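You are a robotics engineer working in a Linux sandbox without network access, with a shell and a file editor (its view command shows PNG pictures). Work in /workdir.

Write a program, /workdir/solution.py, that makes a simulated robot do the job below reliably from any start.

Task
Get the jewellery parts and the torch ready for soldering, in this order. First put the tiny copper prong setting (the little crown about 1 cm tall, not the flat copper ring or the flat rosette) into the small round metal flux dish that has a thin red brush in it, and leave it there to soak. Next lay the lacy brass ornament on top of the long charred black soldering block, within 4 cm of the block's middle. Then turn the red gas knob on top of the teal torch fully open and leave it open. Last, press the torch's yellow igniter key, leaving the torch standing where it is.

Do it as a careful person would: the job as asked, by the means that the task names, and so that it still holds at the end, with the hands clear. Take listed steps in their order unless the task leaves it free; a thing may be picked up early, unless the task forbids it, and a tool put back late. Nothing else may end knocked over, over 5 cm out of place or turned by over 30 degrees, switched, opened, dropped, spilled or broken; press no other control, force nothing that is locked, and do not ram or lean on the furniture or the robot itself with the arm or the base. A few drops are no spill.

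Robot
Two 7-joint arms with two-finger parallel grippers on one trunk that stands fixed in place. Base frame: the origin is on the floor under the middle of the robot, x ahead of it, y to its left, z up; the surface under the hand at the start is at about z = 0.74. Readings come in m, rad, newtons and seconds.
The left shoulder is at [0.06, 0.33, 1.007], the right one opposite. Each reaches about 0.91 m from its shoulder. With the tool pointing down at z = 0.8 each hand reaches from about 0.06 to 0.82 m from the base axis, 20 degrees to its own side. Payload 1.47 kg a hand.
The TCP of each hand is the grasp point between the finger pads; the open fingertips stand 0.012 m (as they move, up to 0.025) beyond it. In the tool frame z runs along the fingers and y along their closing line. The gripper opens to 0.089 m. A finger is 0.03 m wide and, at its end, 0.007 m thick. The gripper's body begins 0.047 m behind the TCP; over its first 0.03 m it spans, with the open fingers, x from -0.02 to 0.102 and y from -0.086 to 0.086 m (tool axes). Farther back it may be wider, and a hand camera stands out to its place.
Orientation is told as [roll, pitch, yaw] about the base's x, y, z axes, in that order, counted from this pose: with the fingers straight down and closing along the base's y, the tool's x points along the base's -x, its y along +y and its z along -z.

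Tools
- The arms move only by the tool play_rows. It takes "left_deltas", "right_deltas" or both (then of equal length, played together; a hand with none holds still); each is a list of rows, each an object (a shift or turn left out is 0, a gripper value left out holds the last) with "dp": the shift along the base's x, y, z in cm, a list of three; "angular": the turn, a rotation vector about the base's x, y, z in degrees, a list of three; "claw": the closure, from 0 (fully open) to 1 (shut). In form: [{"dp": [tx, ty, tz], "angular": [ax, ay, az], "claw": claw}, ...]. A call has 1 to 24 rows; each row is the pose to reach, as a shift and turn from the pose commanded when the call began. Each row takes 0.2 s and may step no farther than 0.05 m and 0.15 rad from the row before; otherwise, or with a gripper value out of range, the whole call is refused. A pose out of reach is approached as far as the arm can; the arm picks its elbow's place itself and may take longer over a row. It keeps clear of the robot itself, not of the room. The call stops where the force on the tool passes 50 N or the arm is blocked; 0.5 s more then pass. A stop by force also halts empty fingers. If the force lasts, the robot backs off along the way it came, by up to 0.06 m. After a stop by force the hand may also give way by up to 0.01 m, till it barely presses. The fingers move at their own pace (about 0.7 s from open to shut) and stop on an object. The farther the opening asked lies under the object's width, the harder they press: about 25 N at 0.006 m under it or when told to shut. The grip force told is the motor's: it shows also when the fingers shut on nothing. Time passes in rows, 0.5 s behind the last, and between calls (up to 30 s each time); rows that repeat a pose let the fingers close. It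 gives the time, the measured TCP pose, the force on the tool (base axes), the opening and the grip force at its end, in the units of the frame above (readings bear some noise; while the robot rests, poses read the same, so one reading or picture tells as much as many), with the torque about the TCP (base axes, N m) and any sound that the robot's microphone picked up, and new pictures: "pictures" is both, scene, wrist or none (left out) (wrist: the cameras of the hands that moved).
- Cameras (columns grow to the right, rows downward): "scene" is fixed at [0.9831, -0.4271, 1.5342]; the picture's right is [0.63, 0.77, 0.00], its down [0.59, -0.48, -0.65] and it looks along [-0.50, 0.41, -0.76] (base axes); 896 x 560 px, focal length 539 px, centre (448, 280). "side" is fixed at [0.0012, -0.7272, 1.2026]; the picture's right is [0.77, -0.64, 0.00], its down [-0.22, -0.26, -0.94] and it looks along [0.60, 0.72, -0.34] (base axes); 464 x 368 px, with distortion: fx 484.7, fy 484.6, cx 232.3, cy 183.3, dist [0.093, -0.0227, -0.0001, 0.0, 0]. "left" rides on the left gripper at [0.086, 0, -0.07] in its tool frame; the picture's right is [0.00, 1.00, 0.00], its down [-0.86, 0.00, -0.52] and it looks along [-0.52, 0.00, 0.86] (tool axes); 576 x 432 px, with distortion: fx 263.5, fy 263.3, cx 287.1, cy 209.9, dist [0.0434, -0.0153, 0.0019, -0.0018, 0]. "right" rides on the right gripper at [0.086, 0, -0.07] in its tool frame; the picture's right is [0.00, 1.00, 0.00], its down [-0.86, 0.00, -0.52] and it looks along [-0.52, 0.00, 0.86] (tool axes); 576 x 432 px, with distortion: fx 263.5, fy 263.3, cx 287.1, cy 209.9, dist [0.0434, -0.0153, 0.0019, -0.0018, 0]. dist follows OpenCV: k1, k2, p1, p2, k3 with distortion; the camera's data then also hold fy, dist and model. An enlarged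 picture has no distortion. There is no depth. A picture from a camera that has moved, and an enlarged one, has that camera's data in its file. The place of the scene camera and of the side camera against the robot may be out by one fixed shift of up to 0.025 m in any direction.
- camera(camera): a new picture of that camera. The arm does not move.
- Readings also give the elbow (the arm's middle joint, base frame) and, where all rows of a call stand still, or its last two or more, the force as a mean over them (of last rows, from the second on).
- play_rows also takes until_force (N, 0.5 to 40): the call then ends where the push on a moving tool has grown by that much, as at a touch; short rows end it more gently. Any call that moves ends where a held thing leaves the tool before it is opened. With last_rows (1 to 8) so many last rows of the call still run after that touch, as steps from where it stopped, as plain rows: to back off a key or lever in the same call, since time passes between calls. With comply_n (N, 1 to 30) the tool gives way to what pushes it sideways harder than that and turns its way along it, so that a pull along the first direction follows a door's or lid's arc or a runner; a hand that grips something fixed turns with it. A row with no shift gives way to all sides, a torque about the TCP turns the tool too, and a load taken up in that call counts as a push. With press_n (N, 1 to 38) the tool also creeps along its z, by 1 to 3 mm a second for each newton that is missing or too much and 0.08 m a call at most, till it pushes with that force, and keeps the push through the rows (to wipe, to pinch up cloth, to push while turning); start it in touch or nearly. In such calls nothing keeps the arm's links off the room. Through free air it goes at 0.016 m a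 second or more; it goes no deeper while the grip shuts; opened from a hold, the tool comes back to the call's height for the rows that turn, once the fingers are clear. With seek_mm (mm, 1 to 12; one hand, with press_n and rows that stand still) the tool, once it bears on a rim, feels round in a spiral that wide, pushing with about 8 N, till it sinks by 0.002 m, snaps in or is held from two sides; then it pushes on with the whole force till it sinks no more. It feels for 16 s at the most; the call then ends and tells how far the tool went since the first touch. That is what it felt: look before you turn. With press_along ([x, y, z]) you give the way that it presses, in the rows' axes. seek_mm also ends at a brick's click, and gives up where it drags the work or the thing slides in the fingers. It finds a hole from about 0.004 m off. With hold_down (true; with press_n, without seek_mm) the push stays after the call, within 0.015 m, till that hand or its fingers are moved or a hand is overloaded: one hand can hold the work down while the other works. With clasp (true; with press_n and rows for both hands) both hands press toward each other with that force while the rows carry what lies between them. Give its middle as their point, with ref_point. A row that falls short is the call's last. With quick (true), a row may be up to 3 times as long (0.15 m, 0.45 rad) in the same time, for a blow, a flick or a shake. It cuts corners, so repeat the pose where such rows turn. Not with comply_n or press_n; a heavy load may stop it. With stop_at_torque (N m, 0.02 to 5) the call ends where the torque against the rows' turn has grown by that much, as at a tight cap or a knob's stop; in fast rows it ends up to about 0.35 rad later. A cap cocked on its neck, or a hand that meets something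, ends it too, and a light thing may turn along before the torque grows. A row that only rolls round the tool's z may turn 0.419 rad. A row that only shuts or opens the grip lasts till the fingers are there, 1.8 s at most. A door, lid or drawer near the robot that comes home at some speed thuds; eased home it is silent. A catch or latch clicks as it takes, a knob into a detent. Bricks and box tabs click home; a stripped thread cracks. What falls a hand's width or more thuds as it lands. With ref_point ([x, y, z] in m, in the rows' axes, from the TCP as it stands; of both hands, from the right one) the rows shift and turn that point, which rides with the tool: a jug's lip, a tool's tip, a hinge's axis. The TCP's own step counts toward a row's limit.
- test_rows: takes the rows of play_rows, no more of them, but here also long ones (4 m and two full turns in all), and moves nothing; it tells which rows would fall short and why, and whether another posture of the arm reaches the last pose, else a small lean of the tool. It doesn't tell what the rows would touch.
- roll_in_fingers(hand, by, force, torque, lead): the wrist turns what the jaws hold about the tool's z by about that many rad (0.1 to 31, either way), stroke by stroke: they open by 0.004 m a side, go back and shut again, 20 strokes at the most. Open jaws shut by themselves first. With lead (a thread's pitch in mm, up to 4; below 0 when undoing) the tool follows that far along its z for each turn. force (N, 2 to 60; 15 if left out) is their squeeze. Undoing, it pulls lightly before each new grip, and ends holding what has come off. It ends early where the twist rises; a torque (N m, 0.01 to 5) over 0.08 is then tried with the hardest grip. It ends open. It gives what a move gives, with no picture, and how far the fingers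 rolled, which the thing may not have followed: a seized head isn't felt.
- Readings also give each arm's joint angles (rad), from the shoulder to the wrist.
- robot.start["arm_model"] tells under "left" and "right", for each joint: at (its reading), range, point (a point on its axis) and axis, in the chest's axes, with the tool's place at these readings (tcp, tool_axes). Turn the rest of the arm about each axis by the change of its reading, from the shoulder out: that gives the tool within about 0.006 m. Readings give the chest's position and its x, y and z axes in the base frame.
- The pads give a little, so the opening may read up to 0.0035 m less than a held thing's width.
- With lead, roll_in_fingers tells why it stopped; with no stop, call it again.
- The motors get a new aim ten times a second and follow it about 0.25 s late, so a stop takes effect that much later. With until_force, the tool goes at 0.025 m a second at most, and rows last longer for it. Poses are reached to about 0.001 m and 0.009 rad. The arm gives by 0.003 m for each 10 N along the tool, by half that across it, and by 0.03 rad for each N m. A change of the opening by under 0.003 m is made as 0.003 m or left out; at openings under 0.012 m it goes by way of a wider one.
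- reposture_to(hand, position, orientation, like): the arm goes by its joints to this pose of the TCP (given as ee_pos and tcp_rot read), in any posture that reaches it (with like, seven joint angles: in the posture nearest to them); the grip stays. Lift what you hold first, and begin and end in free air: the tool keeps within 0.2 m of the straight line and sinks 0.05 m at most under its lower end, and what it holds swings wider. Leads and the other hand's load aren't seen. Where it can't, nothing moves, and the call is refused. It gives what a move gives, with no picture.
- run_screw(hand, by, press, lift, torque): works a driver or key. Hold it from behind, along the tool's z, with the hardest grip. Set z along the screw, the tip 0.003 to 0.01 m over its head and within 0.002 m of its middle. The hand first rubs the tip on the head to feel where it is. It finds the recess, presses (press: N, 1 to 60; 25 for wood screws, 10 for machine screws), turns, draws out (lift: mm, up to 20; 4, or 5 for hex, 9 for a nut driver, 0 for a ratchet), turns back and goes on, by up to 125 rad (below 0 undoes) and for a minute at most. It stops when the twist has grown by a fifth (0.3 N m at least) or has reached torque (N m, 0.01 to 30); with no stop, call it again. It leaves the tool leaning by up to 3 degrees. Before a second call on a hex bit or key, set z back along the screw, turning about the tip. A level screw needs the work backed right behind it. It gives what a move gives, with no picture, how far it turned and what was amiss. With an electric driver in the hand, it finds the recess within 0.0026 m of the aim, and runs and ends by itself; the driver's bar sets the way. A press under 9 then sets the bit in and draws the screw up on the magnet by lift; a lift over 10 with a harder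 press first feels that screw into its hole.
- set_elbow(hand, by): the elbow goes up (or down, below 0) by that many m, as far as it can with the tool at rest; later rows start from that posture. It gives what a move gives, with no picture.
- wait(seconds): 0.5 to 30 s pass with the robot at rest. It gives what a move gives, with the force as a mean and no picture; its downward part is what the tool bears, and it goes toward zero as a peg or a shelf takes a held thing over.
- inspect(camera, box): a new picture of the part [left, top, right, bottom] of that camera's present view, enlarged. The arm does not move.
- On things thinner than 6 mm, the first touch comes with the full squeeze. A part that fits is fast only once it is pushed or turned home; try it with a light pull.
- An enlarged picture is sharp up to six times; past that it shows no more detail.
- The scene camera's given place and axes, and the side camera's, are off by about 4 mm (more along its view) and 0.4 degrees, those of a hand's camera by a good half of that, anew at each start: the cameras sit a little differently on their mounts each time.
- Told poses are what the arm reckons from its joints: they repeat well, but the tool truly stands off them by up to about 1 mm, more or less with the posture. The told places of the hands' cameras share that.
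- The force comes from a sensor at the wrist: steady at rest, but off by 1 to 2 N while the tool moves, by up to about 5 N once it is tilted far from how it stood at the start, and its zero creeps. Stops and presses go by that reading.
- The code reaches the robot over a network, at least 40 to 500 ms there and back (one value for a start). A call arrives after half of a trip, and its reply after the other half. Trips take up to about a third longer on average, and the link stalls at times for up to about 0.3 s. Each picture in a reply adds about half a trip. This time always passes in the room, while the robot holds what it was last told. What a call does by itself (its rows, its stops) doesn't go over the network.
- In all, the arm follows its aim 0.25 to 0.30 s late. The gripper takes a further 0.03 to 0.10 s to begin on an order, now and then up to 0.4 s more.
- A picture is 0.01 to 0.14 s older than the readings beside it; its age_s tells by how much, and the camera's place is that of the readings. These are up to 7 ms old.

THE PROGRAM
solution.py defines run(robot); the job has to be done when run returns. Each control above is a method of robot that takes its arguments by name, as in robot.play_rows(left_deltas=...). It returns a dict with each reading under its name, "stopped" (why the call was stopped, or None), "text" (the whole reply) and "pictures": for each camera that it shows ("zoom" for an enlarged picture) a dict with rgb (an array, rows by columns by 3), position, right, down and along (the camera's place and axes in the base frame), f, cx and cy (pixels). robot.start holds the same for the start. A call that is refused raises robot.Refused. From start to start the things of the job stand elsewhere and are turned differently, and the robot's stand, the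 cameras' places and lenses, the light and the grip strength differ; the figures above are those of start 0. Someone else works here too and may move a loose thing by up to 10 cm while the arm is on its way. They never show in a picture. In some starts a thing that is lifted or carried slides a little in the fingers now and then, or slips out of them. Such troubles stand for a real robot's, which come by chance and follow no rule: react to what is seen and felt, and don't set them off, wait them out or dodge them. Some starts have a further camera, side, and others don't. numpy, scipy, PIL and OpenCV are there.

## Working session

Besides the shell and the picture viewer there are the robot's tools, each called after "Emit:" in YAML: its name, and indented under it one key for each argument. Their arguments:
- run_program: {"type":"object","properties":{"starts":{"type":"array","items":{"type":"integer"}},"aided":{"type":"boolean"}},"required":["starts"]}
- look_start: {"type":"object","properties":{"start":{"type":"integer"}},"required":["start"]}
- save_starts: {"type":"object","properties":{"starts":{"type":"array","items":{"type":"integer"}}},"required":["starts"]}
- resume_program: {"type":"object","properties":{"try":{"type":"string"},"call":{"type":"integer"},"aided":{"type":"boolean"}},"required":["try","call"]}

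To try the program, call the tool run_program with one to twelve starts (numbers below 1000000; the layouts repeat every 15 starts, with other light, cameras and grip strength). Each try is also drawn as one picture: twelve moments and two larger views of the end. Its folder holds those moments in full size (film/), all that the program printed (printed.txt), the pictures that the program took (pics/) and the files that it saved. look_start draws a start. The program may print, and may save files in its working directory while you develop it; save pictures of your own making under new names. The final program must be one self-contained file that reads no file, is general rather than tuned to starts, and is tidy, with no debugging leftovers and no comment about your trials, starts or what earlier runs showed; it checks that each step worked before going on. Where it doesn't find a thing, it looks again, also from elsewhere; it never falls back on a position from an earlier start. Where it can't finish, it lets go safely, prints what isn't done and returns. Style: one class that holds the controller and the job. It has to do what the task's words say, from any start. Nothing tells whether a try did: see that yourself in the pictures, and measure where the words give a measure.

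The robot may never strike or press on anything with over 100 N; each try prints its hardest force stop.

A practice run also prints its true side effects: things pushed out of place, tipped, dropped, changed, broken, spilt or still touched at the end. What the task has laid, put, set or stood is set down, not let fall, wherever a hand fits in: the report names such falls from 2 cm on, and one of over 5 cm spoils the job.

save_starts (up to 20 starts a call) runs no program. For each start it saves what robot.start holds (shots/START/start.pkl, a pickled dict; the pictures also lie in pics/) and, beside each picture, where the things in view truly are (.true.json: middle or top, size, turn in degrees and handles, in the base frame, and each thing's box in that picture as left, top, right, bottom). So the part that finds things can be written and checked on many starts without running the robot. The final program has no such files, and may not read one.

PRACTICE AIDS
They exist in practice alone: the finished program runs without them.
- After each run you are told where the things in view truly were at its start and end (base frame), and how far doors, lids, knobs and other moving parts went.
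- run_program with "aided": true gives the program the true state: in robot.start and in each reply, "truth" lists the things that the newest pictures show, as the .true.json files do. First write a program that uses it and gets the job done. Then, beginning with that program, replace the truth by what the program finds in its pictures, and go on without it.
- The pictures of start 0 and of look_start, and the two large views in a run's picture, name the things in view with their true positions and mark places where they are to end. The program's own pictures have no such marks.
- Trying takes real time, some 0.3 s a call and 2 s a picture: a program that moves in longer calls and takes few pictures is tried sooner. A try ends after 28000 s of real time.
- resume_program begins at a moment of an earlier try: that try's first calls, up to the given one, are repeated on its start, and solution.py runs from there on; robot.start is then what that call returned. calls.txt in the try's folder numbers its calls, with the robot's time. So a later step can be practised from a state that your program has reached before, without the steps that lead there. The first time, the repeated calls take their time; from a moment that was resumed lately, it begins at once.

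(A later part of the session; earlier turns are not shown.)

View /workdir/shots/0/pics/000_scene.png

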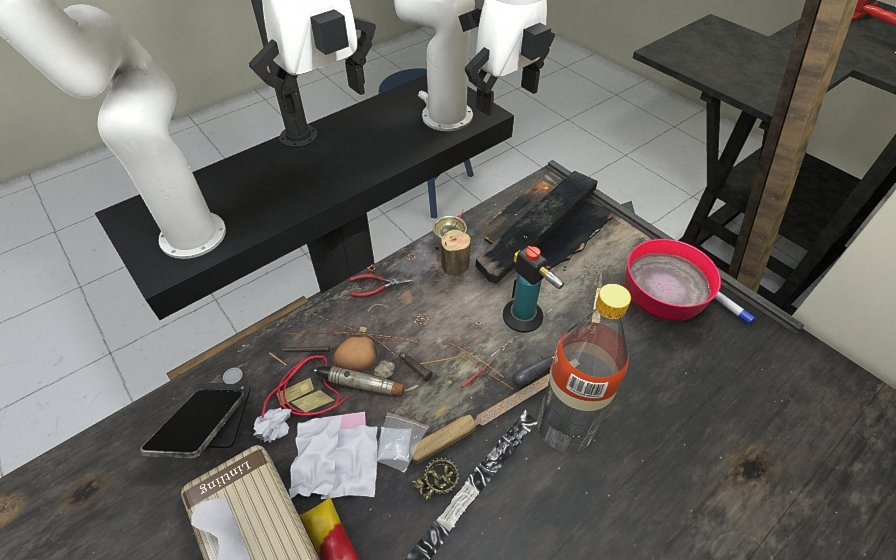

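```bash
cd /workdir; cat > tab.py <<'E'
import json,glob,pickle,sys
def truth(s):
    T={}
    for f in sorted(glob.glob(f'shots/{s}/pics/*.true.json')):
        for t in json.load(open(f))['things']:
            T.setdefault(t['name'],t)
    return T
if __name__=='__main__':
    names=set()
    for s in range(20): names|=set(truth(s))
    for n in sorted(names):
        print(n)
        for s in range(20):
            t=truth(s).get(n)
            if t: print('  ',s,t['centre'],t.get('size',''),t.get('yaw',''),t.get('tilt',''),t.get('foot_top_z',''),t.get('axis',''),t.get('shut_open',''),t.get('now',''))
    for s in range(20):
        st=pickle.load(open(f'shots/{s}/start.pkl','rb'))
        print(s,st['left_ee_pos'],st['left_tcp_rot'],st['right_ee_pos'],st['right_tcp_rot'],list(st['pictures']),st['pictures']['scene']['position'],st['pictures']['scene']['f'],st['pictures']['left']['f'],st['pictures']['left']['rgb'].shape,st['chest position'])
E
python3 tab.py
```

```text
bent copper strip
   2 [0.446, -0.149, 0.74] [0.036, 0.026, 0.001] -90.0 0 [0.74, 0.741]   
   3 [0.396, -0.149, 0.74] [0.036, 0.026, 0.001] -90.0 0 [0.74, 0.741]   
   4 [0.446, -0.149, 0.74] [0.036, 0.026, 0.001] -90.0 0 [0.74, 0.741]   
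   5 [0.397, -0.149, 0.74] [0.036, 0.026, 0.001] -90.0 0 [0.74, 0.741]   
   8 [0.446, -0.149, 0.74] [0.036, 0.026, 0.001] -90.0 0 [0.74, 0.741]   
   9 [0.446, -0.149, 0.74] [0.036, 0.026, 0.001] -90.0 0 [0.74, 0.741]   
   10 [0.397, -0.099, 0.74] [0.036, 0.026, 0.001] -90.0 0 [0.74, 0.741]   
   11 [0.447, -0.149, 0.74] [0.036, 0.026, 0.001] -90.0 0 [0.74, 0.741]   
   13 [0.347, -0.149, 0.74] [0.036, 0.026, 0.001] -90.0 0 [0.74, 0.741]   
   17 [0.446, -0.149, 0.74] [0.036, 0.026, 0.001] -90.0 0 [0.74, 0.741]   
   19 [0.446, -0.149, 0.74] [0.036, 0.026, 0.001] -90.0 0 [0.74, 0.741]   
brass filigree ornament
   0 [0.753, -0.26, 0.749] [0.064, 0.049, 0.018] -98.0 0 [0.74, 0.758]   
   1 [0.653, -0.26, 0.749] [0.064, 0.049, 0.018] -98.0 0 [0.74, 0.758]   
   2 [0.753, -0.26, 0.749] [0.064, 0.049, 0.018] -98.0 0 [0.74, 0.758]   
   3 [0.703, -0.26, 0.749] [0.064, 0.049, 0.018] -98.0 0 [0.74, 0.758]   
   4 [0.753, -0.26, 0.749] [0.064, 0.049, 0.018] -98.0 0 [0.74, 0.758]   
   5 [0.703, -0.26, 0.749] [0.064, 0.049, 0.018] -98.0 0 [0.74, 0.758]   
   6 [0.703, -0.26, 0.749] [0.064, 0.049, 0.018] -98.0 0 [0.74, 0.758]   
   7 [0.703, -0.26, 0.749] [0.064, 0.049, 0.018] -98.0 0 [0.74, 0.758]   
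   8 [0.753, -0.26, 0.749] [0.064, 0.049, 0.018] -98.0 0 [0.74, 0.758]   
   9 [0.753, -0.26, 0.749] [0.064, 0.049, 0.018] -98.0 0 [0.74, 0.758]   
   10 [0.703, -0.21, 0.749] [0.064, 0.049, 0.018] -98.0 0 [0.74, 0.758]   
   11 [0.753, -0.26, 0.749] [0.064, 0.049, 0.018] -98.0 0 [0.74, 0.758]   
   12 [0.703, -0.26, 0.749] [0.064, 0.049, 0.018] -98.0 0 [0.74, 0.758]   
   13 [0.653, -0.26, 0.749] [0.064, 0.049, 0.018] -98.0 0 [0.74, 0.758]   
   14 [0.753, -0.31, 0.749] [0.064, 0.049, 0.018] -98.0 0 [0.74, 0.758]   
   15 [0.753, -0.26, 0.749] [0.064, 0.049, 0.018] -98.0 0 [0.74, 0.758]   
   16 [0.653, -0.26, 0.749] [0.064, 0.049, 0.018] -98.0 0 [0.74, 0.758]   
   17 [0.753, -0.26, 0.749] [0.064, 0.049, 0.018] -98.0 0 [0.74, 0.758]   
   18 [0.703, -0.26, 0.749] [0.064, 0.049, 0.018] -98.0 0 [0.74, 0.758]   
   19 [0.753, -0.26, 0.749] [0.064, 0.049, 0.018] -98.0 0 [0.74, 0.758]   
brass rod
   16 [0.502, -0.129, 0.741] [0.075, 0.041, 0.003] -90.0 0 [0.74, 0.743]   
brass square
   1 [0.366, -0.194, 0.74] [0.014, 0.015, 0.001] -90.0 0 [0.74, 0.74]   
   2 [0.466, -0.194, 0.74] [0.014, 0.015, 0.001] -90.0 0 [0.74, 0.74]   
   3 [0.416, -0.194, 0.74] [0.014, 0.015, 0.001] -90.0 0 [0.74, 0.74]   
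   4 [0.466, -0.194, 0.74] [0.014, 0.015, 0.001] -90.0 0 [0.74, 0.74]   
   6 [0.416, -0.194, 0.74] [0.014, 0.015, 0.001] -90.0 0 [0.74, 0.74]   
   7 [0.416, -0.194, 0.74] [0.014, 0.015, 0.001] -90.0 0 [0.74, 0.74]   
   8 [0.466, -0.194, 0.74] [0.014, 0.015, 0.001] -90.0 0 [0.74, 0.74]   
   9 [0.466, -0.194, 0.74] [0.014, 0.015, 0.001] -90.0 0 [0.74, 0.74]   
   10 [0.416, -0.144, 0.74] [0.014, 0.015, 0.001] -90.0 0 [0.74, 0.74]   
   11 [0.466, -0.194, 0.74] [0.014, 0.015, 0.001] -90.0 0 [0.74, 0.74]   
   12 [0.416, -0.194, 0.74] [0.014, 0.015, 0.001] -90.0 0 [0.74, 0.74]   
   14 [0.466, -0.244, 0.74] [0.014, 0.015, 0.001] -90.0 0 [0.74, 0.74]   
   16 [0.366, -0.194, 0.74] [0.014, 0.015, 0.001] -90.0 0 [0.74, 0.74]   
   17 [0.466, -0.194, 0.74] [0.014, 0.015, 0.001] -90.0 0 [0.74, 0.74]   
   19 [0.466, -0.194, 0.74] [0.014, 0.015, 0.001] -90.0 0 [0.74, 0.74]   
bright copper wire
   1 [0.391, -0.189, 0.741] [0.105, 0.113, 0.002] -90.0 6 [0.733, 0.75]   
   2 [0.462, -0.214, 0.742] [0.066, 0.175, 0.003] -90.0 1 [0.739, 0.744]   
   3 [0.441, -0.189, 0.741] [0.105, 0.113, 0.002] -90.0 6 [0.733, 0.75]   
   4 [0.462, -0.214, 0.742] [0.066, 0.175, 0.003] -90.0 1 [0.739, 0.744]   
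   5 [0.412, -0.214, 0.742] [0.066, 0.175, 0.003] -90.0 1 [0.739, 0.744]   
   6 [0.441, -0.189, 0.741] [0.105, 0.113, 0.002] -90.0 6 [0.733, 0.75]   
   7 [0.412, -0.214, 0.742] [0.066, 0.175, 0.003] -90.0 1 [0.739, 0.744]   
   8 [0.462, -0.214, 0.742] [0.066, 0.175, 0.003] -90.0 1 [0.739, 0.744]   
   9 [0.462, -0.214, 0.742] [0.066, 0.175, 0.003] -90.0 1 [0.739, 0.744]   
   11 [0.462, -0.214, 0.742] [0.066, 0.175, 0.003] -90.0 1 [0.739, 0.744]   
   12 [0.412, -0.214, 0.742] [0.066, 0.175, 0.003] -90.0 1 [0.739, 0.744]   
   13 [0.391, -0.189, 0.741] [0.105, 0.113, 0.002] -90.0 6 [0.733, 0.75]   
   14 [0.462, -0.264, 0.742] [0.066, 0.175, 0.003] -90.0 1 [0.739, 0.744]   
   16 [0.391, -0.189, 0.741] [0.105, 0.113, 0.002] -90.0 6 [0.733, 0.75]   
   17 [0.462, -0.214, 0.742] [0.066, 0.175, 0.003] -90.0 1 [0.739, 0.744]   
   19 [0.462, -0.214, 0.742] [0.066, 0.175, 0.003] -90.0 1 [0.739, 0.744]   
broken black tile
   0 [0.537, 0.248, 0.744] [0.238, 0.096, 0.009] -90.0 0 [0.74, 0.749]   
   1 [0.437, 0.248, 0.744] [0.238, 0.096, 0.009] -90.0 0 [0.74, 0.749]   
   5 [0.487, 0.248, 0.744] [0.238, 0.096, 0.009] -90.0 0 [0.74, 0.749]   
   6 [0.487, 0.248, 0.744] [0.238, 0.096, 0.009] -90.0 0 [0.74, 0.749]   
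   7 [0.487, 0.248, 0.744] [0.238, 0.096, 0.009] -90.0 0 [0.74, 0.749]   
   10 [0.487, 0.298, 0.744] [0.238, 0.096, 0.009] -90.0 0 [0.74, 0.749]   
   13 [0.437, 0.248, 0.744] [0.238, 0.096, 0.009] -90.0 0 [0.74, 0.749]   
   14 [0.537, 0.198, 0.744] [0.238, 0.096, 0.009] -90.0 0 [0.74, 0.749]   
   15 [0.537, 0.248, 0.744] [0.238, 0.096, 0.009] -90.0 0 [0.74, 0.749]   
   17 [0.537, 0.248, 0.744] [0.238, 0.096, 0.009] -90.0 0 [0.74, 0.749]   
   18 [0.487, 0.248, 0.744] [0.238, 0.096, 0.009] -90.0 0 [0.74, 0.749]   
butane torch
   0 [0.635, 0.04, 0.818] [0.072, 0.098, 0.156] -90.0 0 [0.74, 0.896]   
   5 [0.585, 0.04, 0.818] [0.072, 0.098, 0.156] -90.0 0 [0.74, 0.896]   
   6 [0.585, 0.04, 0.818] [0.072, 0.098, 0.156] -90.0 0 [0.74, 0.896]   
   7 [0.585, 0.04, 0.818] [0.072, 0.098, 0.156] -90.0 0 [0.74, 0.896]   
   10 [0.585, 0.09, 0.818] [0.072, 0.098, 0.156] -90.0 0 [0.74, 0.896]   
   13 [0.535, 0.04, 0.818] [0.072, 0.098, 0.156] -90.0 0 [0.74, 0.896]   
   15 [0.635, 0.04, 0.818] [0.072, 0.098, 0.156] -90.0 0 [0.74, 0.896]   
   16 [0.535, 0.04, 0.818] [0.072, 0.098, 0.156] -90.0 0 [0.74, 0.896]   
   18 [0.585, 0.04, 0.818] [0.072, 0.098, 0.156] -90.0 0 [0.74, 0.896]   
chain nose pliers
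   0 [0.412, -0.116, 0.745] [0.109, 0.048, 0.01] -90.0 0 [0.74, 0.75]   
   2 [0.412, -0.116, 0.745] [0.109, 0.048, 0.01] -90.0 0 [0.74, 0.75]   
   3 [0.362, -0.116, 0.745] [0.109, 0.048, 0.01] -90.0 0 [0.74, 0.75]   
   4 [0.412, -0.116, 0.745] [0.109, 0.048, 0.01] -90.0 0 [0.74, 0.75]   
   5 [0.362, -0.116, 0.745] [0.109, 0.048, 0.01] -90.0 0 [0.74, 0.75]   
   8 [0.412, -0.116, 0.745] [0.109, 0.048, 0.01] -90.0 0 [0.74, 0.75]   
   9 [0.412, -0.116, 0.745] [0.109, 0.048, 0.01] -90.0 0 [0.74, 0.75]   
   10 [0.362, -0.066, 0.745] [0.109, 0.048, 0.01] -90.0 0 [0.74, 0.75]   
   11 [0.412, -0.116, 0.745] [0.109, 0.048, 0.01] -90.0 0 [0.74, 0.75]   
   13 [0.312, -0.116, 0.745] [0.109, 0.048, 0.01] -90.0 0 [0.74, 0.75]   
   15 [0.412, -0.116, 0.745] [0.109, 0.048, 0.01] -90.0 0 [0.74, 0.75]   
   17 [0.412, -0.116, 0.745] [0.109, 0.048, 0.01] -90.0 0 [0.74, 0.75]   
   18 [0.362, -0.116, 0.745] [0.109, 0.048, 0.01] -90.0 0 [0.74, 0.75]   
   19 [0.412, -0.116, 0.745] [0.109, 0.048, 0.01] -90.0 0 [0.74, 0.75]   
chain nose pliers handle
   0 [0.384, -0.117, 0.745]     [0.0, 0.0, -1.0] [0.0, 35.0] 0.0
   2 [0.384, -0.117, 0.745]     [0.0, 0.0, -1.0] [0.0, 35.0] 0.0
   4 [0.384, -0.117, 0.745]     [0.0, 0.0, -1.0] [0.0, 35.0] 0.0
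   5 [0.334, -0.117, 0.745]     [0.0, 0.0, -1.0] [0.0, 35.0] 0.0
   8 [0.384, -0.117, 0.745]     [0.0, 0.0, -1.0] [0.0, 35.0] 0.0
   9 [0.384, -0.117, 0.745]     [0.0, 0.0, -1.0] [0.0, 35.0] 0.0
   10 [0.334, -0.067, 0.745]     [0.0, 0.0, -1.0] [0.0, 35.0] 0.0
   11 [0.384, -0.117, 0.745]     [0.0, 0.0, -1.0] [0.0, 35.0] 0.0
   15 [0.384, -0.117, 0.745]     [0.0, 0.0, -1.0] [0.0, 35.0] 0.0
   18 [0.334, -0.117, 0.745]     [0.0, 0.0, -1.0] [0.0, 35.0] 0.0
   19 [0.384, -0.117, 0.745]     [0.0, 0.0, -1.0] [0.0, 35.0] 0.0
charred soldering block
   0 [0.486, 0.218, 0.761] [0.353, 0.117, 0.025] -90.0 0 [0.749, 0.774]   
   1 [0.386, 0.218, 0.761] [0.353, 0.117, 0.025] -90.0 0 [0.749, 0.774]   
   2 [0.486, 0.218, 0.761] [0.353, 0.117, 0.025] -90.0 0 [0.749, 0.774]   
   3 [0.436, 0.218, 0.761] [0.353, 0.117, 0.025] -90.0 0 [0.749, 0.774]   
   4 [0.486, 0.218, 0.761] [0.353, 0.117, 0.025] -90.0 0 [0.749, 0.774]   
   5 [0.436, 0.218, 0.761] [0.353, 0.117, 0.025] -90.0 0 [0.749, 0.774]   
   6 [0.436, 0.218, 0.761] [0.353, 0.117, 0.025] -90.0 0 [0.749, 0.774]   
   7 [0.436, 0.218, 0.761] [0.353, 0.117, 0.025] -90.0 0 [0.749, 0.774]   
   8 [0.486, 0.218, 0.761] [0.353, 0.117, 0.025] -90.0 0 [0.749, 0.774]   
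   9 [0.486, 0.218, 0.761] [0.353, 0.117, 0.025] -90.0 0 [0.749, 0.774]   
   10 [0.436, 0.268, 0.761] [0.353, 0.117, 0.025] -90.0 0 [0.749, 0.774]   
   11 [0.486, 0.218, 0.761] [0.353, 0.117, 0.025] -90.0 0 [0.749, 0.774]   
   12 [0.436, 0.218, 0.761] [0.353, 0.117, 0.025] -90.0 0 [0.749, 0.774]   
   13 [0.386, 0.218, 0.761] [0.353, 0.117, 0.025] -90.0 0 [0.749, 0.774]   
   14 [0.486, 0.168, 0.761] [0.353, 0.117, 0.025] -90.0 0 [0.749, 0.774]   
   15 [0.486, 0.218, 0.761] [0.353, 0.117, 0.025] -90.0 0 [0.749, 0.774]   
   16 [0.386, 0.218, 0.761] [0.353, 0.117, 0.025] -90.0 0 [0.749, 0.774]   
   17 [0.486, 0.218, 0.761] [0.353, 0.117, 0.025] -90.0 0 [0.749, 0.774]   
   18 [0.436, 0.218, 0.761] [0.353, 0.117, 0.025] -90.0 0 [0.749, 0.774]   
   19 [0.486, 0.218, 0.761] [0.353, 0.117, 0.025] -90.0 0 [0.749, 0.774]   
clay crucible
   1 [0.405, -0.232, 0.754] [0.07, 0.063, 0.027] -98.0 180 [0.74, 0.767]   
   3 [0.455, -0.232, 0.754] [0.07, 0.063, 0.027] -98.0 180 [0.74, 0.767]   
   6 [0.455, -0.232, 0.754] [0.07, 0.063, 0.027] -98.0 180 [0.74, 0.767]   
   7 [0.455, -0.232, 0.754] [0.07, 0.063, 0.027] -98.0 180 [0.74, 0.767]   
   8 [0.505, -0.232, 0.754] [0.07, 0.063, 0.027] -98.0 180 [0.74, 0.767]   
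   9 [0.505, -0.232, 0.754] [0.07, 0.063, 0.027] -98.0 180 [0.74, 0.767]   
   11 [0.505, -0.232, 0.754] [0.07, 0.063, 0.027] -98.0 180 [0.74, 0.767]   
   12 [0.455, -0.232, 0.754] [0.07, 0.063, 0.027] -98.0 180 [0.74, 0.767]   
   13 [0.405, -0.232, 0.754] [0.07, 0.063, 0.027] -98.0 180 [0.74, 0.767]   
   14 [0.505, -0.282, 0.754] [0.07, 0.063, 0.027] -98.0 180 [0.74, 0.767]   
   16 [0.405, -0.232, 0.754] [0.07, 0.063, 0.027] -98.0 180 [0.74, 0.767]   
   17 [0.505, -0.232, 0.754] [0.07, 0.063, 0.027] -98.0 180 [0.74, 0.767]   
   19 [0.505, -0.232, 0.754] [0.07, 0.063, 0.027] -98.0 180 [0.74, 0.767]   
copper halo ring
   0 [0.385, -0.028, 0.741] [0.018, 0.018, 0.002] -90.0 0 [0.74, 0.742]   
   2 [0.385, -0.028, 0.741] [0.018, 0.018, 0.002] -90.0 0 [0.74, 0.742]   
   4 [0.385, -0.028, 0.741] [0.018, 0.018, 0.002] -90.0 0 [0.74, 0.742]   
   5 [0.335, -0.028, 0.741] [0.018, 0.018, 0.002] -90.0 0 [0.74, 0.742]   
   15 [0.385, -0.028, 0.741] [0.018, 0.018, 0.002] -90.0 0 [0.74, 0.742]   
   18 [0.335, -0.028, 0.741] [0.018, 0.018, 0.002] -90.0 0 [0.74, 0.742]   
copper prong setting
   0 [0.363, -0.105, 0.744] [0.011, 0.011, 0.009] -175.0 0 [0.74, 0.749]   
   1 [0.449, -0.012, 0.744] [0.011, 0.011, 0.009] -108.0 0 [0.74, 0.749]   
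   2 [0.574, -0.05, 0.744] [0.011, 0.011, 0.009] -144.0 0 [0.74, 0.749]   
   3 [0.461, 0.012, 0.744] [0.011, 0.011, 0.009] -76.0 0 [0.74, 0.749]   
   4 [0.404, 0.005, 0.744] [0.011, 0.011, 0.009] -123.0 0 [0.74, 0.749]   
   5 [0.488, -0.084, 0.744] [0.011, 0.011, 0.009] 51.0 0 [0.74, 0.749]   
   6 [0.455, -0.002, 0.744] [0.011, 0.011, 0.009] -34.0 0 [0.74, 0.749]   
   7 [0.313, -0.094, 0.744] [0.011, 0.011, 0.009] 132.0 0 [0.74, 0.749]   
   8 [0.571, -0.035, 0.744] [0.011, 0.011, 0.009] -85.0 0 [0.74, 0.749]   
   9 [0.362, -0.204, 0.744] [0.011, 0.011, 0.009] -74.0 0 [0.74, 0.749]   
   10 [0.316, 0.045, 0.744] [0.011, 0.011, 0.009] 152.0 0 [0.74, 0.749]   
   11 [0.53, -0.061, 0.744] [0.011, 0.011, 0.009] 137.0 0 [0.74, 0.749]   
   12 [0.311, -0.191, 0.744] [0.011, 0.011, 0.009] -140.0 0 [0.74, 0.749]   
   13 [0.425, -0.073, 0.744] [0.011, 0.011, 0.009] -158.0 0 [0.74, 0.749]   
   14 [0.362, -0.252, 0.744] [0.011, 0.011, 0.009] 16.0 0 [0.74, 0.749]   
   15 [0.363, -0.105, 0.744] [0.011, 0.011, 0.009] -175.0 0 [0.74, 0.749]   
   16 [0.449, -0.012, 0.744] [0.011, 0.011, 0.009] -108.0 0 [0.74, 0.749]   
   17 [0.574, -0.05, 0.744] [0.011, 0.011, 0.009] -144.0 0 [0.74, 0.749]   
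   18 [0.461, 0.012, 0.744] [0.011, 0.011, 0.009] -76.0 0 [0.74, 0.749]   
   19 [0.404, 0.005, 0.744] [0.011, 0.011, 0.009] -123.0 0 [0.74, 0.749]   
dapping punch
   1 [0.484, -0.169, 0.75] [0.023, 0.069, 0.019] -90.0 0 [0.74, 0.759]   
   3 [0.534, -0.169, 0.75] [0.023, 0.069, 0.019] -90.0 0 [0.74, 0.759]   
   16 [0.484, -0.169, 0.75] [0.023, 0.069, 0.019] -90.0 0 [0.74, 0.759]   
fine copper wire
   7 [0.392, -0.233, 0.74] [0.104, 0.142, 0.001] -90.0 0 [0.74, 0.741]   
   9 [0.442, -0.233, 0.74] [0.104, 0.142, 0.001] -90.0 0 [0.74, 0.741]   
   11 [0.442, -0.233, 0.74] [0.104, 0.142, 0.001] -90.0 0 [0.74, 0.741]   
   12 [0.392, -0.233, 0.74] [0.104, 0.142, 0.001] -90.0 0 [0.74, 0.741]   
   14 [0.442, -0.283, 0.74] [0.104, 0.142, 0.001] -90.0 0 [0.74, 0.741]   
   19 [0.442, -0.233, 0.74] [0.104, 0.142, 0.001] -90.0 0 [0.74, 0.741]   
flux brush
   0 [0.387, 0.086, 0.768] [0.052, 0.024, 0.025] -91.0 4 [0.754, 0.782]   
   2 [0.387, 0.086, 0.768] [0.052, 0.024, 0.025] -91.0 4 [0.754, 0.782]   
   4 [0.387, 0.086, 0.768] [0.052, 0.024, 0.025] -91.0 4 [0.754, 0.782]   
   5 [0.337, 0.086, 0.768] [0.052, 0.024, 0.025] -91.0 4 [0.754, 0.782]   
   6 [0.337, 0.086, 0.768] [0.052, 0.024, 0.025] -91.0 4 [0.754, 0.782]   
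   7 [0.337, 0.086, 0.768] [0.052, 0.024, 0.025] -91.0 4 [0.754, 0.782]   
   8 [0.387, 0.086, 0.768] [0.052, 0.024, 0.025] -91.0 4 [0.754, 0.782]   
   10 [0.337, 0.136, 0.768] [0.052, 0.024, 0.025] -91.0 4 [0.754, 0.782]   
   11 [0.387, 0.086, 0.768] [0.052, 0.024, 0.025] -91.0 4 [0.754, 0.782]   
   13 [0.287, 0.086, 0.768] [0.052, 0.024, 0.025] -91.0 4 [0.754, 0.782]   
   14 [0.387, 0.036, 0.768] [0.052, 0.024, 0.025] -91.0 4 [0.754, 0.782]   
   15 [0.387, 0.086, 0.768] [0.052, 0.024, 0.025] -91.0 4 [0.754, 0.782]   
   17 [0.387, 0.086, 0.768] [0.052, 0.024, 0.025] -91.0 4 [0.754, 0.782]   
   18 [0.337, 0.086, 0.768] [0.052, 0.024, 0.025] -91.0 4 [0.754, 0.782]   
flux dish
   0 [0.39, 0.064, 0.755] [0.066, 0.066, 0.03] -90.0 0 [0.74, 0.77]   
   1 [0.29, 0.064, 0.755] [0.066, 0.066, 0.03] -90.0 0 [0.74, 0.77]   
   2 [0.39, 0.064, 0.755] [0.066, 0.066, 0.03] -90.0 0 [0.74, 0.77]   
   3 [0.34, 0.064, 0.755] [0.066, 0.066, 0.03] -90.0 0 [0.74, 0.77]   
   4 [0.39, 0.064, 0.755] [0.066, 0.066, 0.03] -90.0 0 [0.74, 0.77]   
   5 [0.339, 0.064, 0.755] [0.066, 0.066, 0.03] -90.0 0 [0.74, 0.77]   
   6 [0.34, 0.064, 0.755] [0.066, 0.066, 0.03] -90.0 0 [0.74, 0.77]   
   7 [0.34, 0.064, 0.755] [0.066, 0.066, 0.03] -90.0 0 [0.74, 0.77]   
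   8 [0.39, 0.064, 0.755] [0.066, 0.066, 0.03] -90.0 0 [0.74, 0.77]   
   9 [0.39, 0.064, 0.755] [0.066, 0.066, 0.03] -90.0 0 [0.74, 0.77]   
   10 [0.34, 0.114, 0.755] [0.066, 0.066, 0.03] -90.0 0 [0.74, 0.77]   
   11 [0.389, 0.064, 0.755] [0.066, 0.066, 0.03] -90.0 0 [0.74, 0.77]   
   12 [0.34, 0.064, 0.755] [0.066, 0.066, 0.03] -90.0 0 [0.74, 0.77]   
   13 [0.289, 0.064, 0.755] [0.066, 0.066, 0.03] -90.0 0 [0.74, 0.77]   
   14 [0.389, 0.014, 0.755] [0.066, 0.066, 0.03] -90.0 0 [0.74, 0.77]   
   15 [0.389, 0.064, 0.755] [0.066, 0.066, 0.03] -90.0 0 [0.74, 0.77]   
   16 [0.29, 0.064, 0.755] [0.066, 0.066, 0.03] -90.0 0 [0.74, 0.77]   
   17 [0.39, 0.064, 0.755] [0.066, 0.066, 0.03] -90.0 0 [0.74, 0.77]   
   18 [0.34, 0.064, 0.755] [0.066, 0.066, 0.03] -90.0 0 [0.74, 0.77]   
   19 [0.39, 0.064, 0.755] [0.066, 0.066, 0.03] -90.0 0 [0.74, 0.77]   
jump ring
   13 [0.365, -0.102, 0.74] [0.011, 0.011, 0.001] -90.0 0 [0.74, 0.741]   
   16 [0.365, -0.102, 0.74] [0.011, 0.011, 0.001] -90.0 0 [0.74, 0.741]   
lid
   1 [0.712, -0.057, 1.053] [0.033, 0.033, 0.016] -90.0 0 [1.045, 1.061]   
   16 [0.712, -0.057, 1.053] [0.033, 0.033, 0.016] -90.0 0 [1.045, 1.061]   
pumice stone
   1 [0.46, -0.214, 0.748] [0.034, 0.031, 0.017] -70.0 0 [0.74, 0.757]   
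   3 [0.51, -0.214, 0.748] [0.034, 0.031, 0.017] -70.0 0 [0.74, 0.757]   
   16 [0.46, -0.214, 0.748] [0.034, 0.031, 0.017] -70.0 0 [0.74, 0.757]   
rotary handpiece
   1 [0.454, -0.256, 0.753] [0.099, 0.124, 0.025] -90.0 1 [0.738, 0.767]   
   3 [0.504, -0.256, 0.753] [0.099, 0.124, 0.025] -90.0 1 [0.738, 0.767]   
   12 [0.504, -0.256, 0.753] [0.099, 0.124, 0.025] -90.0 1 [0.738, 0.767]   
   16 [0.454, -0.256, 0.753] [0.099, 0.124, 0.025] -90.0 1 [0.738, 0.767]   
round wooden block
   0 [0.453, 0.025, 0.781] [0.056, 0.053, 0.082] -90.0 0 [0.74, 0.822]   
   2 [0.453, 0.025, 0.781] [0.056, 0.053, 0.082] -90.0 0 [0.74, 0.822]   
   4 [0.453, 0.025, 0.781] [0.056, 0.053, 0.082] -90.0 0 [0.74, 0.822]   
   5 [0.403, 0.025, 0.781] [0.056, 0.053, 0.082] -90.0 0 [0.74, 0.822]   
   6 [0.403, 0.025, 0.781] [0.056, 0.053, 0.082] -90.0 0 [0.74, 0.822]   
   7 [0.403, 0.025, 0.781] [0.056, 0.053, 0.082] -90.0 0 [0.74, 0.822]   
   10 [0.403, 0.075, 0.781] [0.056, 0.053, 0.082] -90.0 0 [0.74, 0.822]   
   11 [0.453, 0.025, 0.781] [0.056, 0.053, 0.082] -90.0 0 [0.74, 0.822]   
   13 [0.353, 0.025, 0.781] [0.056, 0.053, 0.082] -90.0 0 [0.74, 0.822]   
   14 [0.453, -0.025, 0.781] [0.056, 0.053, 0.082] -90.0 0 [0.74, 0.822]   
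   15 [0.453, 0.025, 0.781] [0.056, 0.053, 0.082] -90.0 0 [0.74, 0.822]   
   17 [0.453, 0.025, 0.781] [0.056, 0.053, 0.082] -90.0 0 [0.74, 0.822]   
   18 [0.403, 0.025, 0.781] [0.056, 0.053, 0.082] -90.0 0 [0.74, 0.822]   
rusty chasing punch
   9 [0.444, -0.292, 0.746] [0.066, 0.055, 0.011] -90.0 1 [0.74, 0.752]   
   12 [0.394, -0.292, 0.746] [0.066, 0.055, 0.011] -90.0 1 [0.74, 0.752]   
   14 [0.444, -0.342, 0.746] [0.066, 0.055, 0.011] -90.0 1 [0.74, 0.752]   
   19 [0.444, -0.292, 0.746] [0.066, 0.055, 0.011] -90.0 1 [0.74, 0.752]   
soldering tweezers
   18 [0.644, 0.155, 0.741] [0.148, 0.108, 0.001] -90.0 0 [0.74, 0.741]   
soldering tweezers leaf
   18 [0.652, 0.143, 0.745]     [-0.81, -0.58, 0.0] [0.0, 2.0] -0.0
sooted clay tile
   0 [0.439, 0.224, 0.744] [0.224, 0.105, 0.009] -90.0 0 [0.74, 0.749]   
   1 [0.339, 0.224, 0.744] [0.224, 0.105, 0.009] -90.0 0 [0.74, 0.749]   
   4 [0.439, 0.224, 0.744] [0.224, 0.105, 0.009] -90.0 0 [0.74, 0.749]   
   5 [0.389, 0.224, 0.744] [0.224, 0.105, 0.009] -90.0 0 [0.74, 0.749]   
   6 [0.389, 0.224, 0.744] [0.224, 0.105, 0.009] -90.0 0 [0.74, 0.749]   
   7 [0.389, 0.224, 0.744] [0.224, 0.105, 0.009] -90.0 0 [0.74, 0.749]   
   8 [0.439, 0.224, 0.744] [0.224, 0.105, 0.009] -90.0 0 [0.74, 0.749]   
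   10 [0.389, 0.274, 0.744] [0.224, 0.105, 0.009] -90.0 0 [0.74, 0.749]   
   13 [0.339, 0.224, 0.744] [0.224, 0.105, 0.009] -90.0 0 [0.74, 0.749]   
   14 [0.439, 0.174, 0.744] [0.224, 0.105, 0.009] -90.0 0 [0.74, 0.749]   
   15 [0.439, 0.224, 0.744] [0.224, 0.105, 0.009] -90.0 0 [0.74, 0.749]   
   17 [0.439, 0.224, 0.744] [0.224, 0.105, 0.009] -90.0 0 [0.74, 0.749]   
   18 [0.389, 0.224, 0.744] [0.224, 0.105, 0.009] -90.0 0 [0.74, 0.749]   
steel binding wire
   0 [0.441, -0.06, 0.74] [0.077, 0.09, 0.001] -90.0 0 [0.74, 0.741]   
   2 [0.441, -0.06, 0.74] [0.077, 0.09, 0.001] -90.0 0 [0.74, 0.741]   
   4 [0.441, -0.06, 0.74] [0.077, 0.09, 0.001] -90.0 0 [0.74, 0.741]   
   10 [0.391, -0.01, 0.74] [0.077, 0.09, 0.001] -90.0 0 [0.74, 0.741]   
   15 [0.441, -0.06, 0.74] [0.077, 0.09, 0.001] -90.0 0 [0.74, 0.741]   
thick copper wire
   1 [0.372, -0.219, 0.741] [0.17, 0.167, 0.002] -90.0 1 [0.738, 0.744]   
   3 [0.422, -0.219, 0.741] [0.17, 0.167, 0.002] -90.0 1 [0.738, 0.744]   
   6 [0.422, -0.219, 0.741] [0.17, 0.167, 0.002] -90.0 1 [0.738, 0.744]   
   7 [0.422, -0.219, 0.741] [0.17, 0.167, 0.002] -90.0 1 [0.738, 0.744]   
   8 [0.472, -0.219, 0.741] [0.17, 0.167, 0.002] -90.0 1 [0.738, 0.744]   
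   9 [0.472, -0.219, 0.741] [0.17, 0.167, 0.002] -90.0 1 [0.738, 0.744]   
   11 [0.472, -0.219, 0.741] [0.17, 0.167, 0.002] -90.0 1 [0.738, 0.744]   
   12 [0.422, -0.219, 0.741] [0.17, 0.167, 0.002] -90.0 1 [0.738, 0.744]   
   14 [0.472, -0.269, 0.741] [0.17, 0.167, 0.002] -90.0 1 [0.738, 0.744]   
   17 [0.472, -0.219, 0.741] [0.17, 0.167, 0.002] -90.0 1 [0.738, 0.744]   
   19 [0.472, -0.219, 0.741] [0.17, 0.167, 0.002] -90.0 1 [0.738, 0.744]   
tiny copper rosette
   0 [0.585, -0.031, 0.741] [0.009, 0.009, 0.002] -90.0 0 [0.74, 0.742]   
   15 [0.585, -0.031, 0.741] [0.009, 0.009, 0.002] -90.0 0 [0.74, 0.742]   
torch gas knob
   0 [0.62, 0.04, 0.901]     [0.0, 0.0, 1.0] [0.0, 120.0] 0.0
   1 [0.52, 0.04, 0.901]     [0.0, 0.0, 1.0] [0.0, 120.0] 0.0
   2 [0.62, 0.04, 0.901]     [0.0, 0.0, 1.0] [0.0, 120.0] 0.0
   3 [0.57, 0.04, 0.901]     [0.0, 0.0, 1.0] [0.0, 120.0] 0.0
   4 [0.62, 0.04, 0.901]     [0.0, 0.0, 1.0] [0.0, 120.0] 0.0
   5 [0.57, 0.04, 0.901]     [0.0, 0.0, 1.0] [0.0, 120.0] 0.0
   6 [0.57, 0.04, 0.901]     [0.0, 0.0, 1.0] [0.0, 120.0] 0.0
   7 [0.57, 0.04, 0.901]     [0.0, 0.0, 1.0] [0.0, 120.0] 0.0
   8 [0.62, 0.04, 0.901]     [0.0, 0.0, 1.0] [0.0, 120.0] 0.0
   9 [0.62, 0.04, 0.901]     [0.0, 0.0, 1.0] [0.0, 120.0] 0.0
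   10 [0.57, 0.09, 0.901]     [0.0, 0.0, 1.0] [0.0, 120.0] 0.0
   11 [0.62, 0.04, 0.901]     [0.0, 0.0, 1.0] [0.0, 120.0] 0.0
   12 [0.57, 0.04, 0.901]     [0.0, 0.0, 1.0] [0.0, 120.0] 0.0
   13 [0.52, 0.04, 0.901]     [0.0, 0.0, 1.0] [0.0, 120.0] 0.0
   14 [0.62, -0.01, 0.901]     [0.0, 0.0, 1.0] [0.0, 120.0] 0.0
   15 [0.62, 0.04, 0.901]     [0.0, 0.0, 1.0] [0.0, 120.0] 0.0
   16 [0.52, 0.04, 0.901]     [0.0, 0.0, 1.0] [0.0, 120.0] 0.0
   17 [0.62, 0.04, 0.901]     [0.0, 0.0, 1.0] [0.0, 120.0] 0.0
   18 [0.57, 0.04, 0.901]     [0.0, 0.0, 1.0] [0.0, 120.0] 0.0
   19 [0.62, 0.04, 0.901]     [0.0, 0.0, 1.0] [0.0, 120.0] 0.0
torch igniter key
   0 [0.593, 0.04, 0.871]     [1.0, 0.0, 0.0] [0.0, 0.005] -0.0
   1 [0.493, 0.04, 0.871]     [1.0, 0.0, 0.0] [0.0, 0.005] -0.0
   2 [0.593, 0.04, 0.871]     [1.0, 0.0, 0.0] [0.0, 0.005] -0.0
   3 [0.543, 0.04, 0.871]     [1.0, 0.0, 0.0] [0.0, 0.005] -0.0
   4 [0.593, 0.04, 0.871]     [1.0, 0.0, 0.0] [0.0, 0.005] -0.0
   5 [0.543, 0.04, 0.871]     [1.0, 0.0, 0.0] [0.0, 0.005] -0.0
   6 [0.543, 0.04, 0.871]     [1.0, 0.0, 0.0] [0.0, 0.005] -0.0
   7 [0.543, 0.04, 0.871]     [1.0, 0.0, 0.0] [0.0, 0.005] -0.0
   8 [0.593, 0.04, 0.871]     [1.0, 0.0, 0.0] [0.0, 0.005] -0.0
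   9 [0.593, 0.04, 0.871]     [1.0, 0.0, 0.0] [0.0, 0.005] -0.0
   10 [0.543, 0.09, 0.871]     [1.0, 0.0, 0.0] [0.0, 0.005] -0.0
   11 [0.593, 0.04, 0.871]     [1.0, 0.0, 0.0] [0.0, 0.005] -0.0
   12 [0.543, 0.04, 0.871]     [1.0, 0.0, 0.0] [0.0, 0.005] -0.0
   13 [0.493, 0.04, 0.871]     [1.0, 0.0, 0.0] [0.0, 0.005] -0.0
   14 [0.593, -0.01, 0.871]     [1.0, 0.0, 0.0] [0.0, 0.005] -0.0
   15 [0.593, 0.04, 0.871]     [1.0, 0.0, 0.0] [0.0, 0.005] -0.0
   16 [0.493, 0.04, 0.871]     [1.0, 0.0, 0.0] [0.0, 0.005] -0.0
   17 [0.593, 0.04, 0.871]     [1.0, 0.0, 0.0] [0.0, 0.005] -0.0
   18 [0.543, 0.04, 0.871]     [1.0, 0.0, 0.0] [0.0, 0.005] -0.0
   19 [0.593, 0.04, 0.871]     [1.0, 0.0, 0.0] [0.0, 0.005] -0.0
0 [0.4419, 0.1379, 1.0535] [0.0, 0.0, 0.0] [0.3679, -0.1346, 1.1205] [0.0, 0.0, -0.002] ['scene', 'right', 'left', 'side'] [ 0.9831 -0.4271  1.5342] 539.3 263.5 (432, 576, 3) [0.0, 0.0, 1.0071]
1 [0.4009, 0.2319, 1.0528] [0.0, -0.002, 0.0] [0.4264, -0.181, 1.0632] [-0.002, -0.004, 0.0] ['scene', 'right', 'left', 'side'] [ 0.9913 -0.3876  1.4534] 560.2 263.5 (432, 576, 3) [-0.0001, -0.0, 1.0071]
2 [0.3572, 0.1613, 1.091] [0.0, 0.0, 0.0] [0.3741, -0.1138, 1.0713] [-0.001, 0.002, 0.0] ['scene', 'right', 'left', 'side'] [ 0.9053 -0.5767  1.4523] 553.2 263.5 (432, 576, 3) [-0.0001, 0.0001, 1.007]
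3 [0.4002, 0.232, 1.0824] [0.002, 0.0, -0.002] [0.4343, -0.1594, 1.0628] [0.0, 0.0, 0.0] ['scene', 'right', 'left', 'side'] [ 0.7802 -0.5899  1.4935] 556.0 263.5 (432, 576, 3) [-0.0, -0.0001, 1.007]
4 [0.4131, 0.2095, 1.0866] [0.0, -0.002, 0.002] [0.3734, -0.1188, 1.0747] [0.001, 0.0, -0.002] ['scene', 'right', 'left', 'side'] [ 0.9345 -0.8361  1.7215] 769.3 263.5 (432, 576, 3) [0.0001, -0.0002, 1.007]
5 [0.3705, 0.1269, 1.0905] [0.002, 0.0, 0.0] [0.3514, -0.1743, 1.1298] [0.0, -0.002, -0.001] ['scene', 'right', 'left', 'side'] [ 0.0389 -0.7877  1.0865] 769.3 263.5 (432, 576, 3) [-0.0001, -0.0, 1.0071]
6 [0.4234, 0.1873, 1.0476] [0.0, -0.002, 0.0] [0.4264, -0.1797, 1.0771] [0.0, -0.002, 0.0] ['scene', 'right', 'left', 'side'] [ 0.8774 -0.3258  1.6406] 529.7 263.5 (432, 576, 3) [-0.0, 0.0, 1.007]
7 [0.4405, 0.1426, 1.0432] [0.0, 0.0, 0.0] [0.4073, -0.2192, 1.0784] [-0.002, 0.0, 0.0] ['scene', 'right', 'left', 'side'] [ 0.3938 -0.8681  1.1137] 769.3 263.5 (432, 576, 3) [0.0001, -0.0001, 1.007]
8 [0.4097, 0.2146, 1.0767] [0.0, -0.002, 0.0] [0.4393, -0.1462, 1.0657] [0.0, 0.0, -0.005] ['scene', 'right', 'left', 'side'] [ 1.0581 -0.425   1.4599] 575.9 263.5 (432, 576, 3) [0.0, -0.0, 1.0072]
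9 [0.3646, 0.1435, 1.1016] [0.002, 0.0, 0.0] [0.4263, -0.1801, 1.0435] [0.0, -0.001, 0.0] ['scene', 'right', 'left', 'side'] [ 0.2008 -0.7779  1.2938] 769.3 263.5 (432, 576, 3) [0.0, -0.0, 1.007]
10 [0.3925, 0.2456, 1.0537] [0.0, 0.0, 0.0] [0.3847, -0.074, 1.1057] [0.0, 0.0, -0.002] ['scene', 'right', 'left', 'side'] [ 0.9424 -0.13    1.6578] 555.6 263.5 (432, 576, 3) [-0.0, 0.0001, 1.0071]
11 [0.3717, 0.1221, 1.1165] [0.0, 0.0, -0.002] [0.3544, -0.167, 1.1087] [0.0, 0.0, -0.002] ['scene', 'right', 'left', 'side'] [0.5823 0.6278 1.6471] 673.2 263.5 (432, 576, 3) [0.0001, -0.0, 1.007]
12 [0.4273, 0.1764, 1.072] [0.0, 0.0, -0.002] [0.4038, -0.2264, 1.0537] [0.0, 0.0, -0.002] ['scene', 'right', 'left', 'side'] [ 0.7834 -0.5013  1.5839] 563.0 263.5 (432, 576, 3) [-0.0, 0.0001, 1.0069]
13 [0.4153, 0.2033, 1.0563] [0.0, 0.002, 0.0] [0.3673, -0.1343, 1.0905] [0.002, 0.0, 0.002] ['scene', 'right', 'left', 'side'] [ 0.8197 -0.247   1.6817] 529.9 263.5 (432, 576, 3) [0.0001, 0.0, 1.0071]
14 [0.4396, 0.1441, 1.0445] [0.0, 0.0, 0.0] [0.4207, -0.2778, 1.0556] [0.002, 0.002, -0.002] ['scene', 'right', 'left', 'side'] [ 0.5195 -0.8994  1.1804] 741.1 263.5 (432, 576, 3) [-0.0001, -0.0001, 1.0071]
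15 [0.4313, 0.1671, 1.0456] [0.0, -0.002, -0.001] [0.3563, -0.1621, 1.1273] [-0.002, 0.0, 0.0] ['scene', 'right', 'left', 'side'] [ 0.9432 -0.7604  1.8039] 769.3 263.5 (432, 576, 3) [0.0001, 0.0002, 1.0071]
16 [0.3699, 0.1292, 1.1422] [-0.002, 0.002, 0.002] [0.4378, -0.1499, 1.0359] [0.0, 0.0, 0.0] ['scene', 'right', 'left', 'side'] [0.3486 0.8645 1.3919] 715.5 263.5 (432, 576, 3) [-0.0001, 0.0001, 1.007]
17 [0.4274, 0.1771, 1.037] [0.0, 0.0, -0.002] [0.4266, -0.1798, 1.0599] [0.0, -0.002, 0.0] ['scene', 'right', 'left', 'side'] [ 0.4394 -0.8618  1.0999] 769.3 263.5 (432, 576, 3) [0.0, 0.0, 1.0066]
18 [0.4214, 0.1908, 1.0495] [0.0, 0.002, 0.0] [0.3707, -0.127, 1.1388] [-0.002, 0.0, 0.0] ['scene', 'right', 'left', 'side'] [ 0.9528 -0.2616  1.6303] 544.3 263.5 (432, 576, 3) [-0.0, -0.0001, 1.007]
19 [0.4266, 0.1798, 1.0762] [0.0, 0.0, 0.0] [0.4166, -0.2015, 1.053] [0.0, -0.002, 0.0] ['scene', 'right', 'left', 'side'] [ 0.0263 -0.7506  1.1064] 769.3 263.5 (432, 576, 3) [0.0002, 0.0001, 1.0071]
```

```bash
cd /workdir; mkdir -p v; python3 -c "
import cv2,numpy as np
for k in range(4):
    ims=[cv2.imread(f'shots/{s}/pics/000_scene.png') for s in range(1+4*k,5+4*k)]
    print([i.shape for i in ims])
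    ims=[cv2.resize(i,(896,560)) for i in ims]
    cv2.imwrite(f'v/sc{k}.png',np.vstack([np.hstack(ims[:2]),np.hstack(ims[2:])]))
"
```

```text
[(560, 896, 3), (560, 896, 3), (560, 896, 3), (560, 896, 3)]
[(560, 896, 3), (560, 896, 3), (560, 896, 3), (560, 896, 3)]
[(560, 896, 3), (560, 896, 3), (560, 896, 3), (560, 896, 3)]
[(560, 896, 3), (560, 896, 3), (560, 896, 3), (560, 896, 3)]
```

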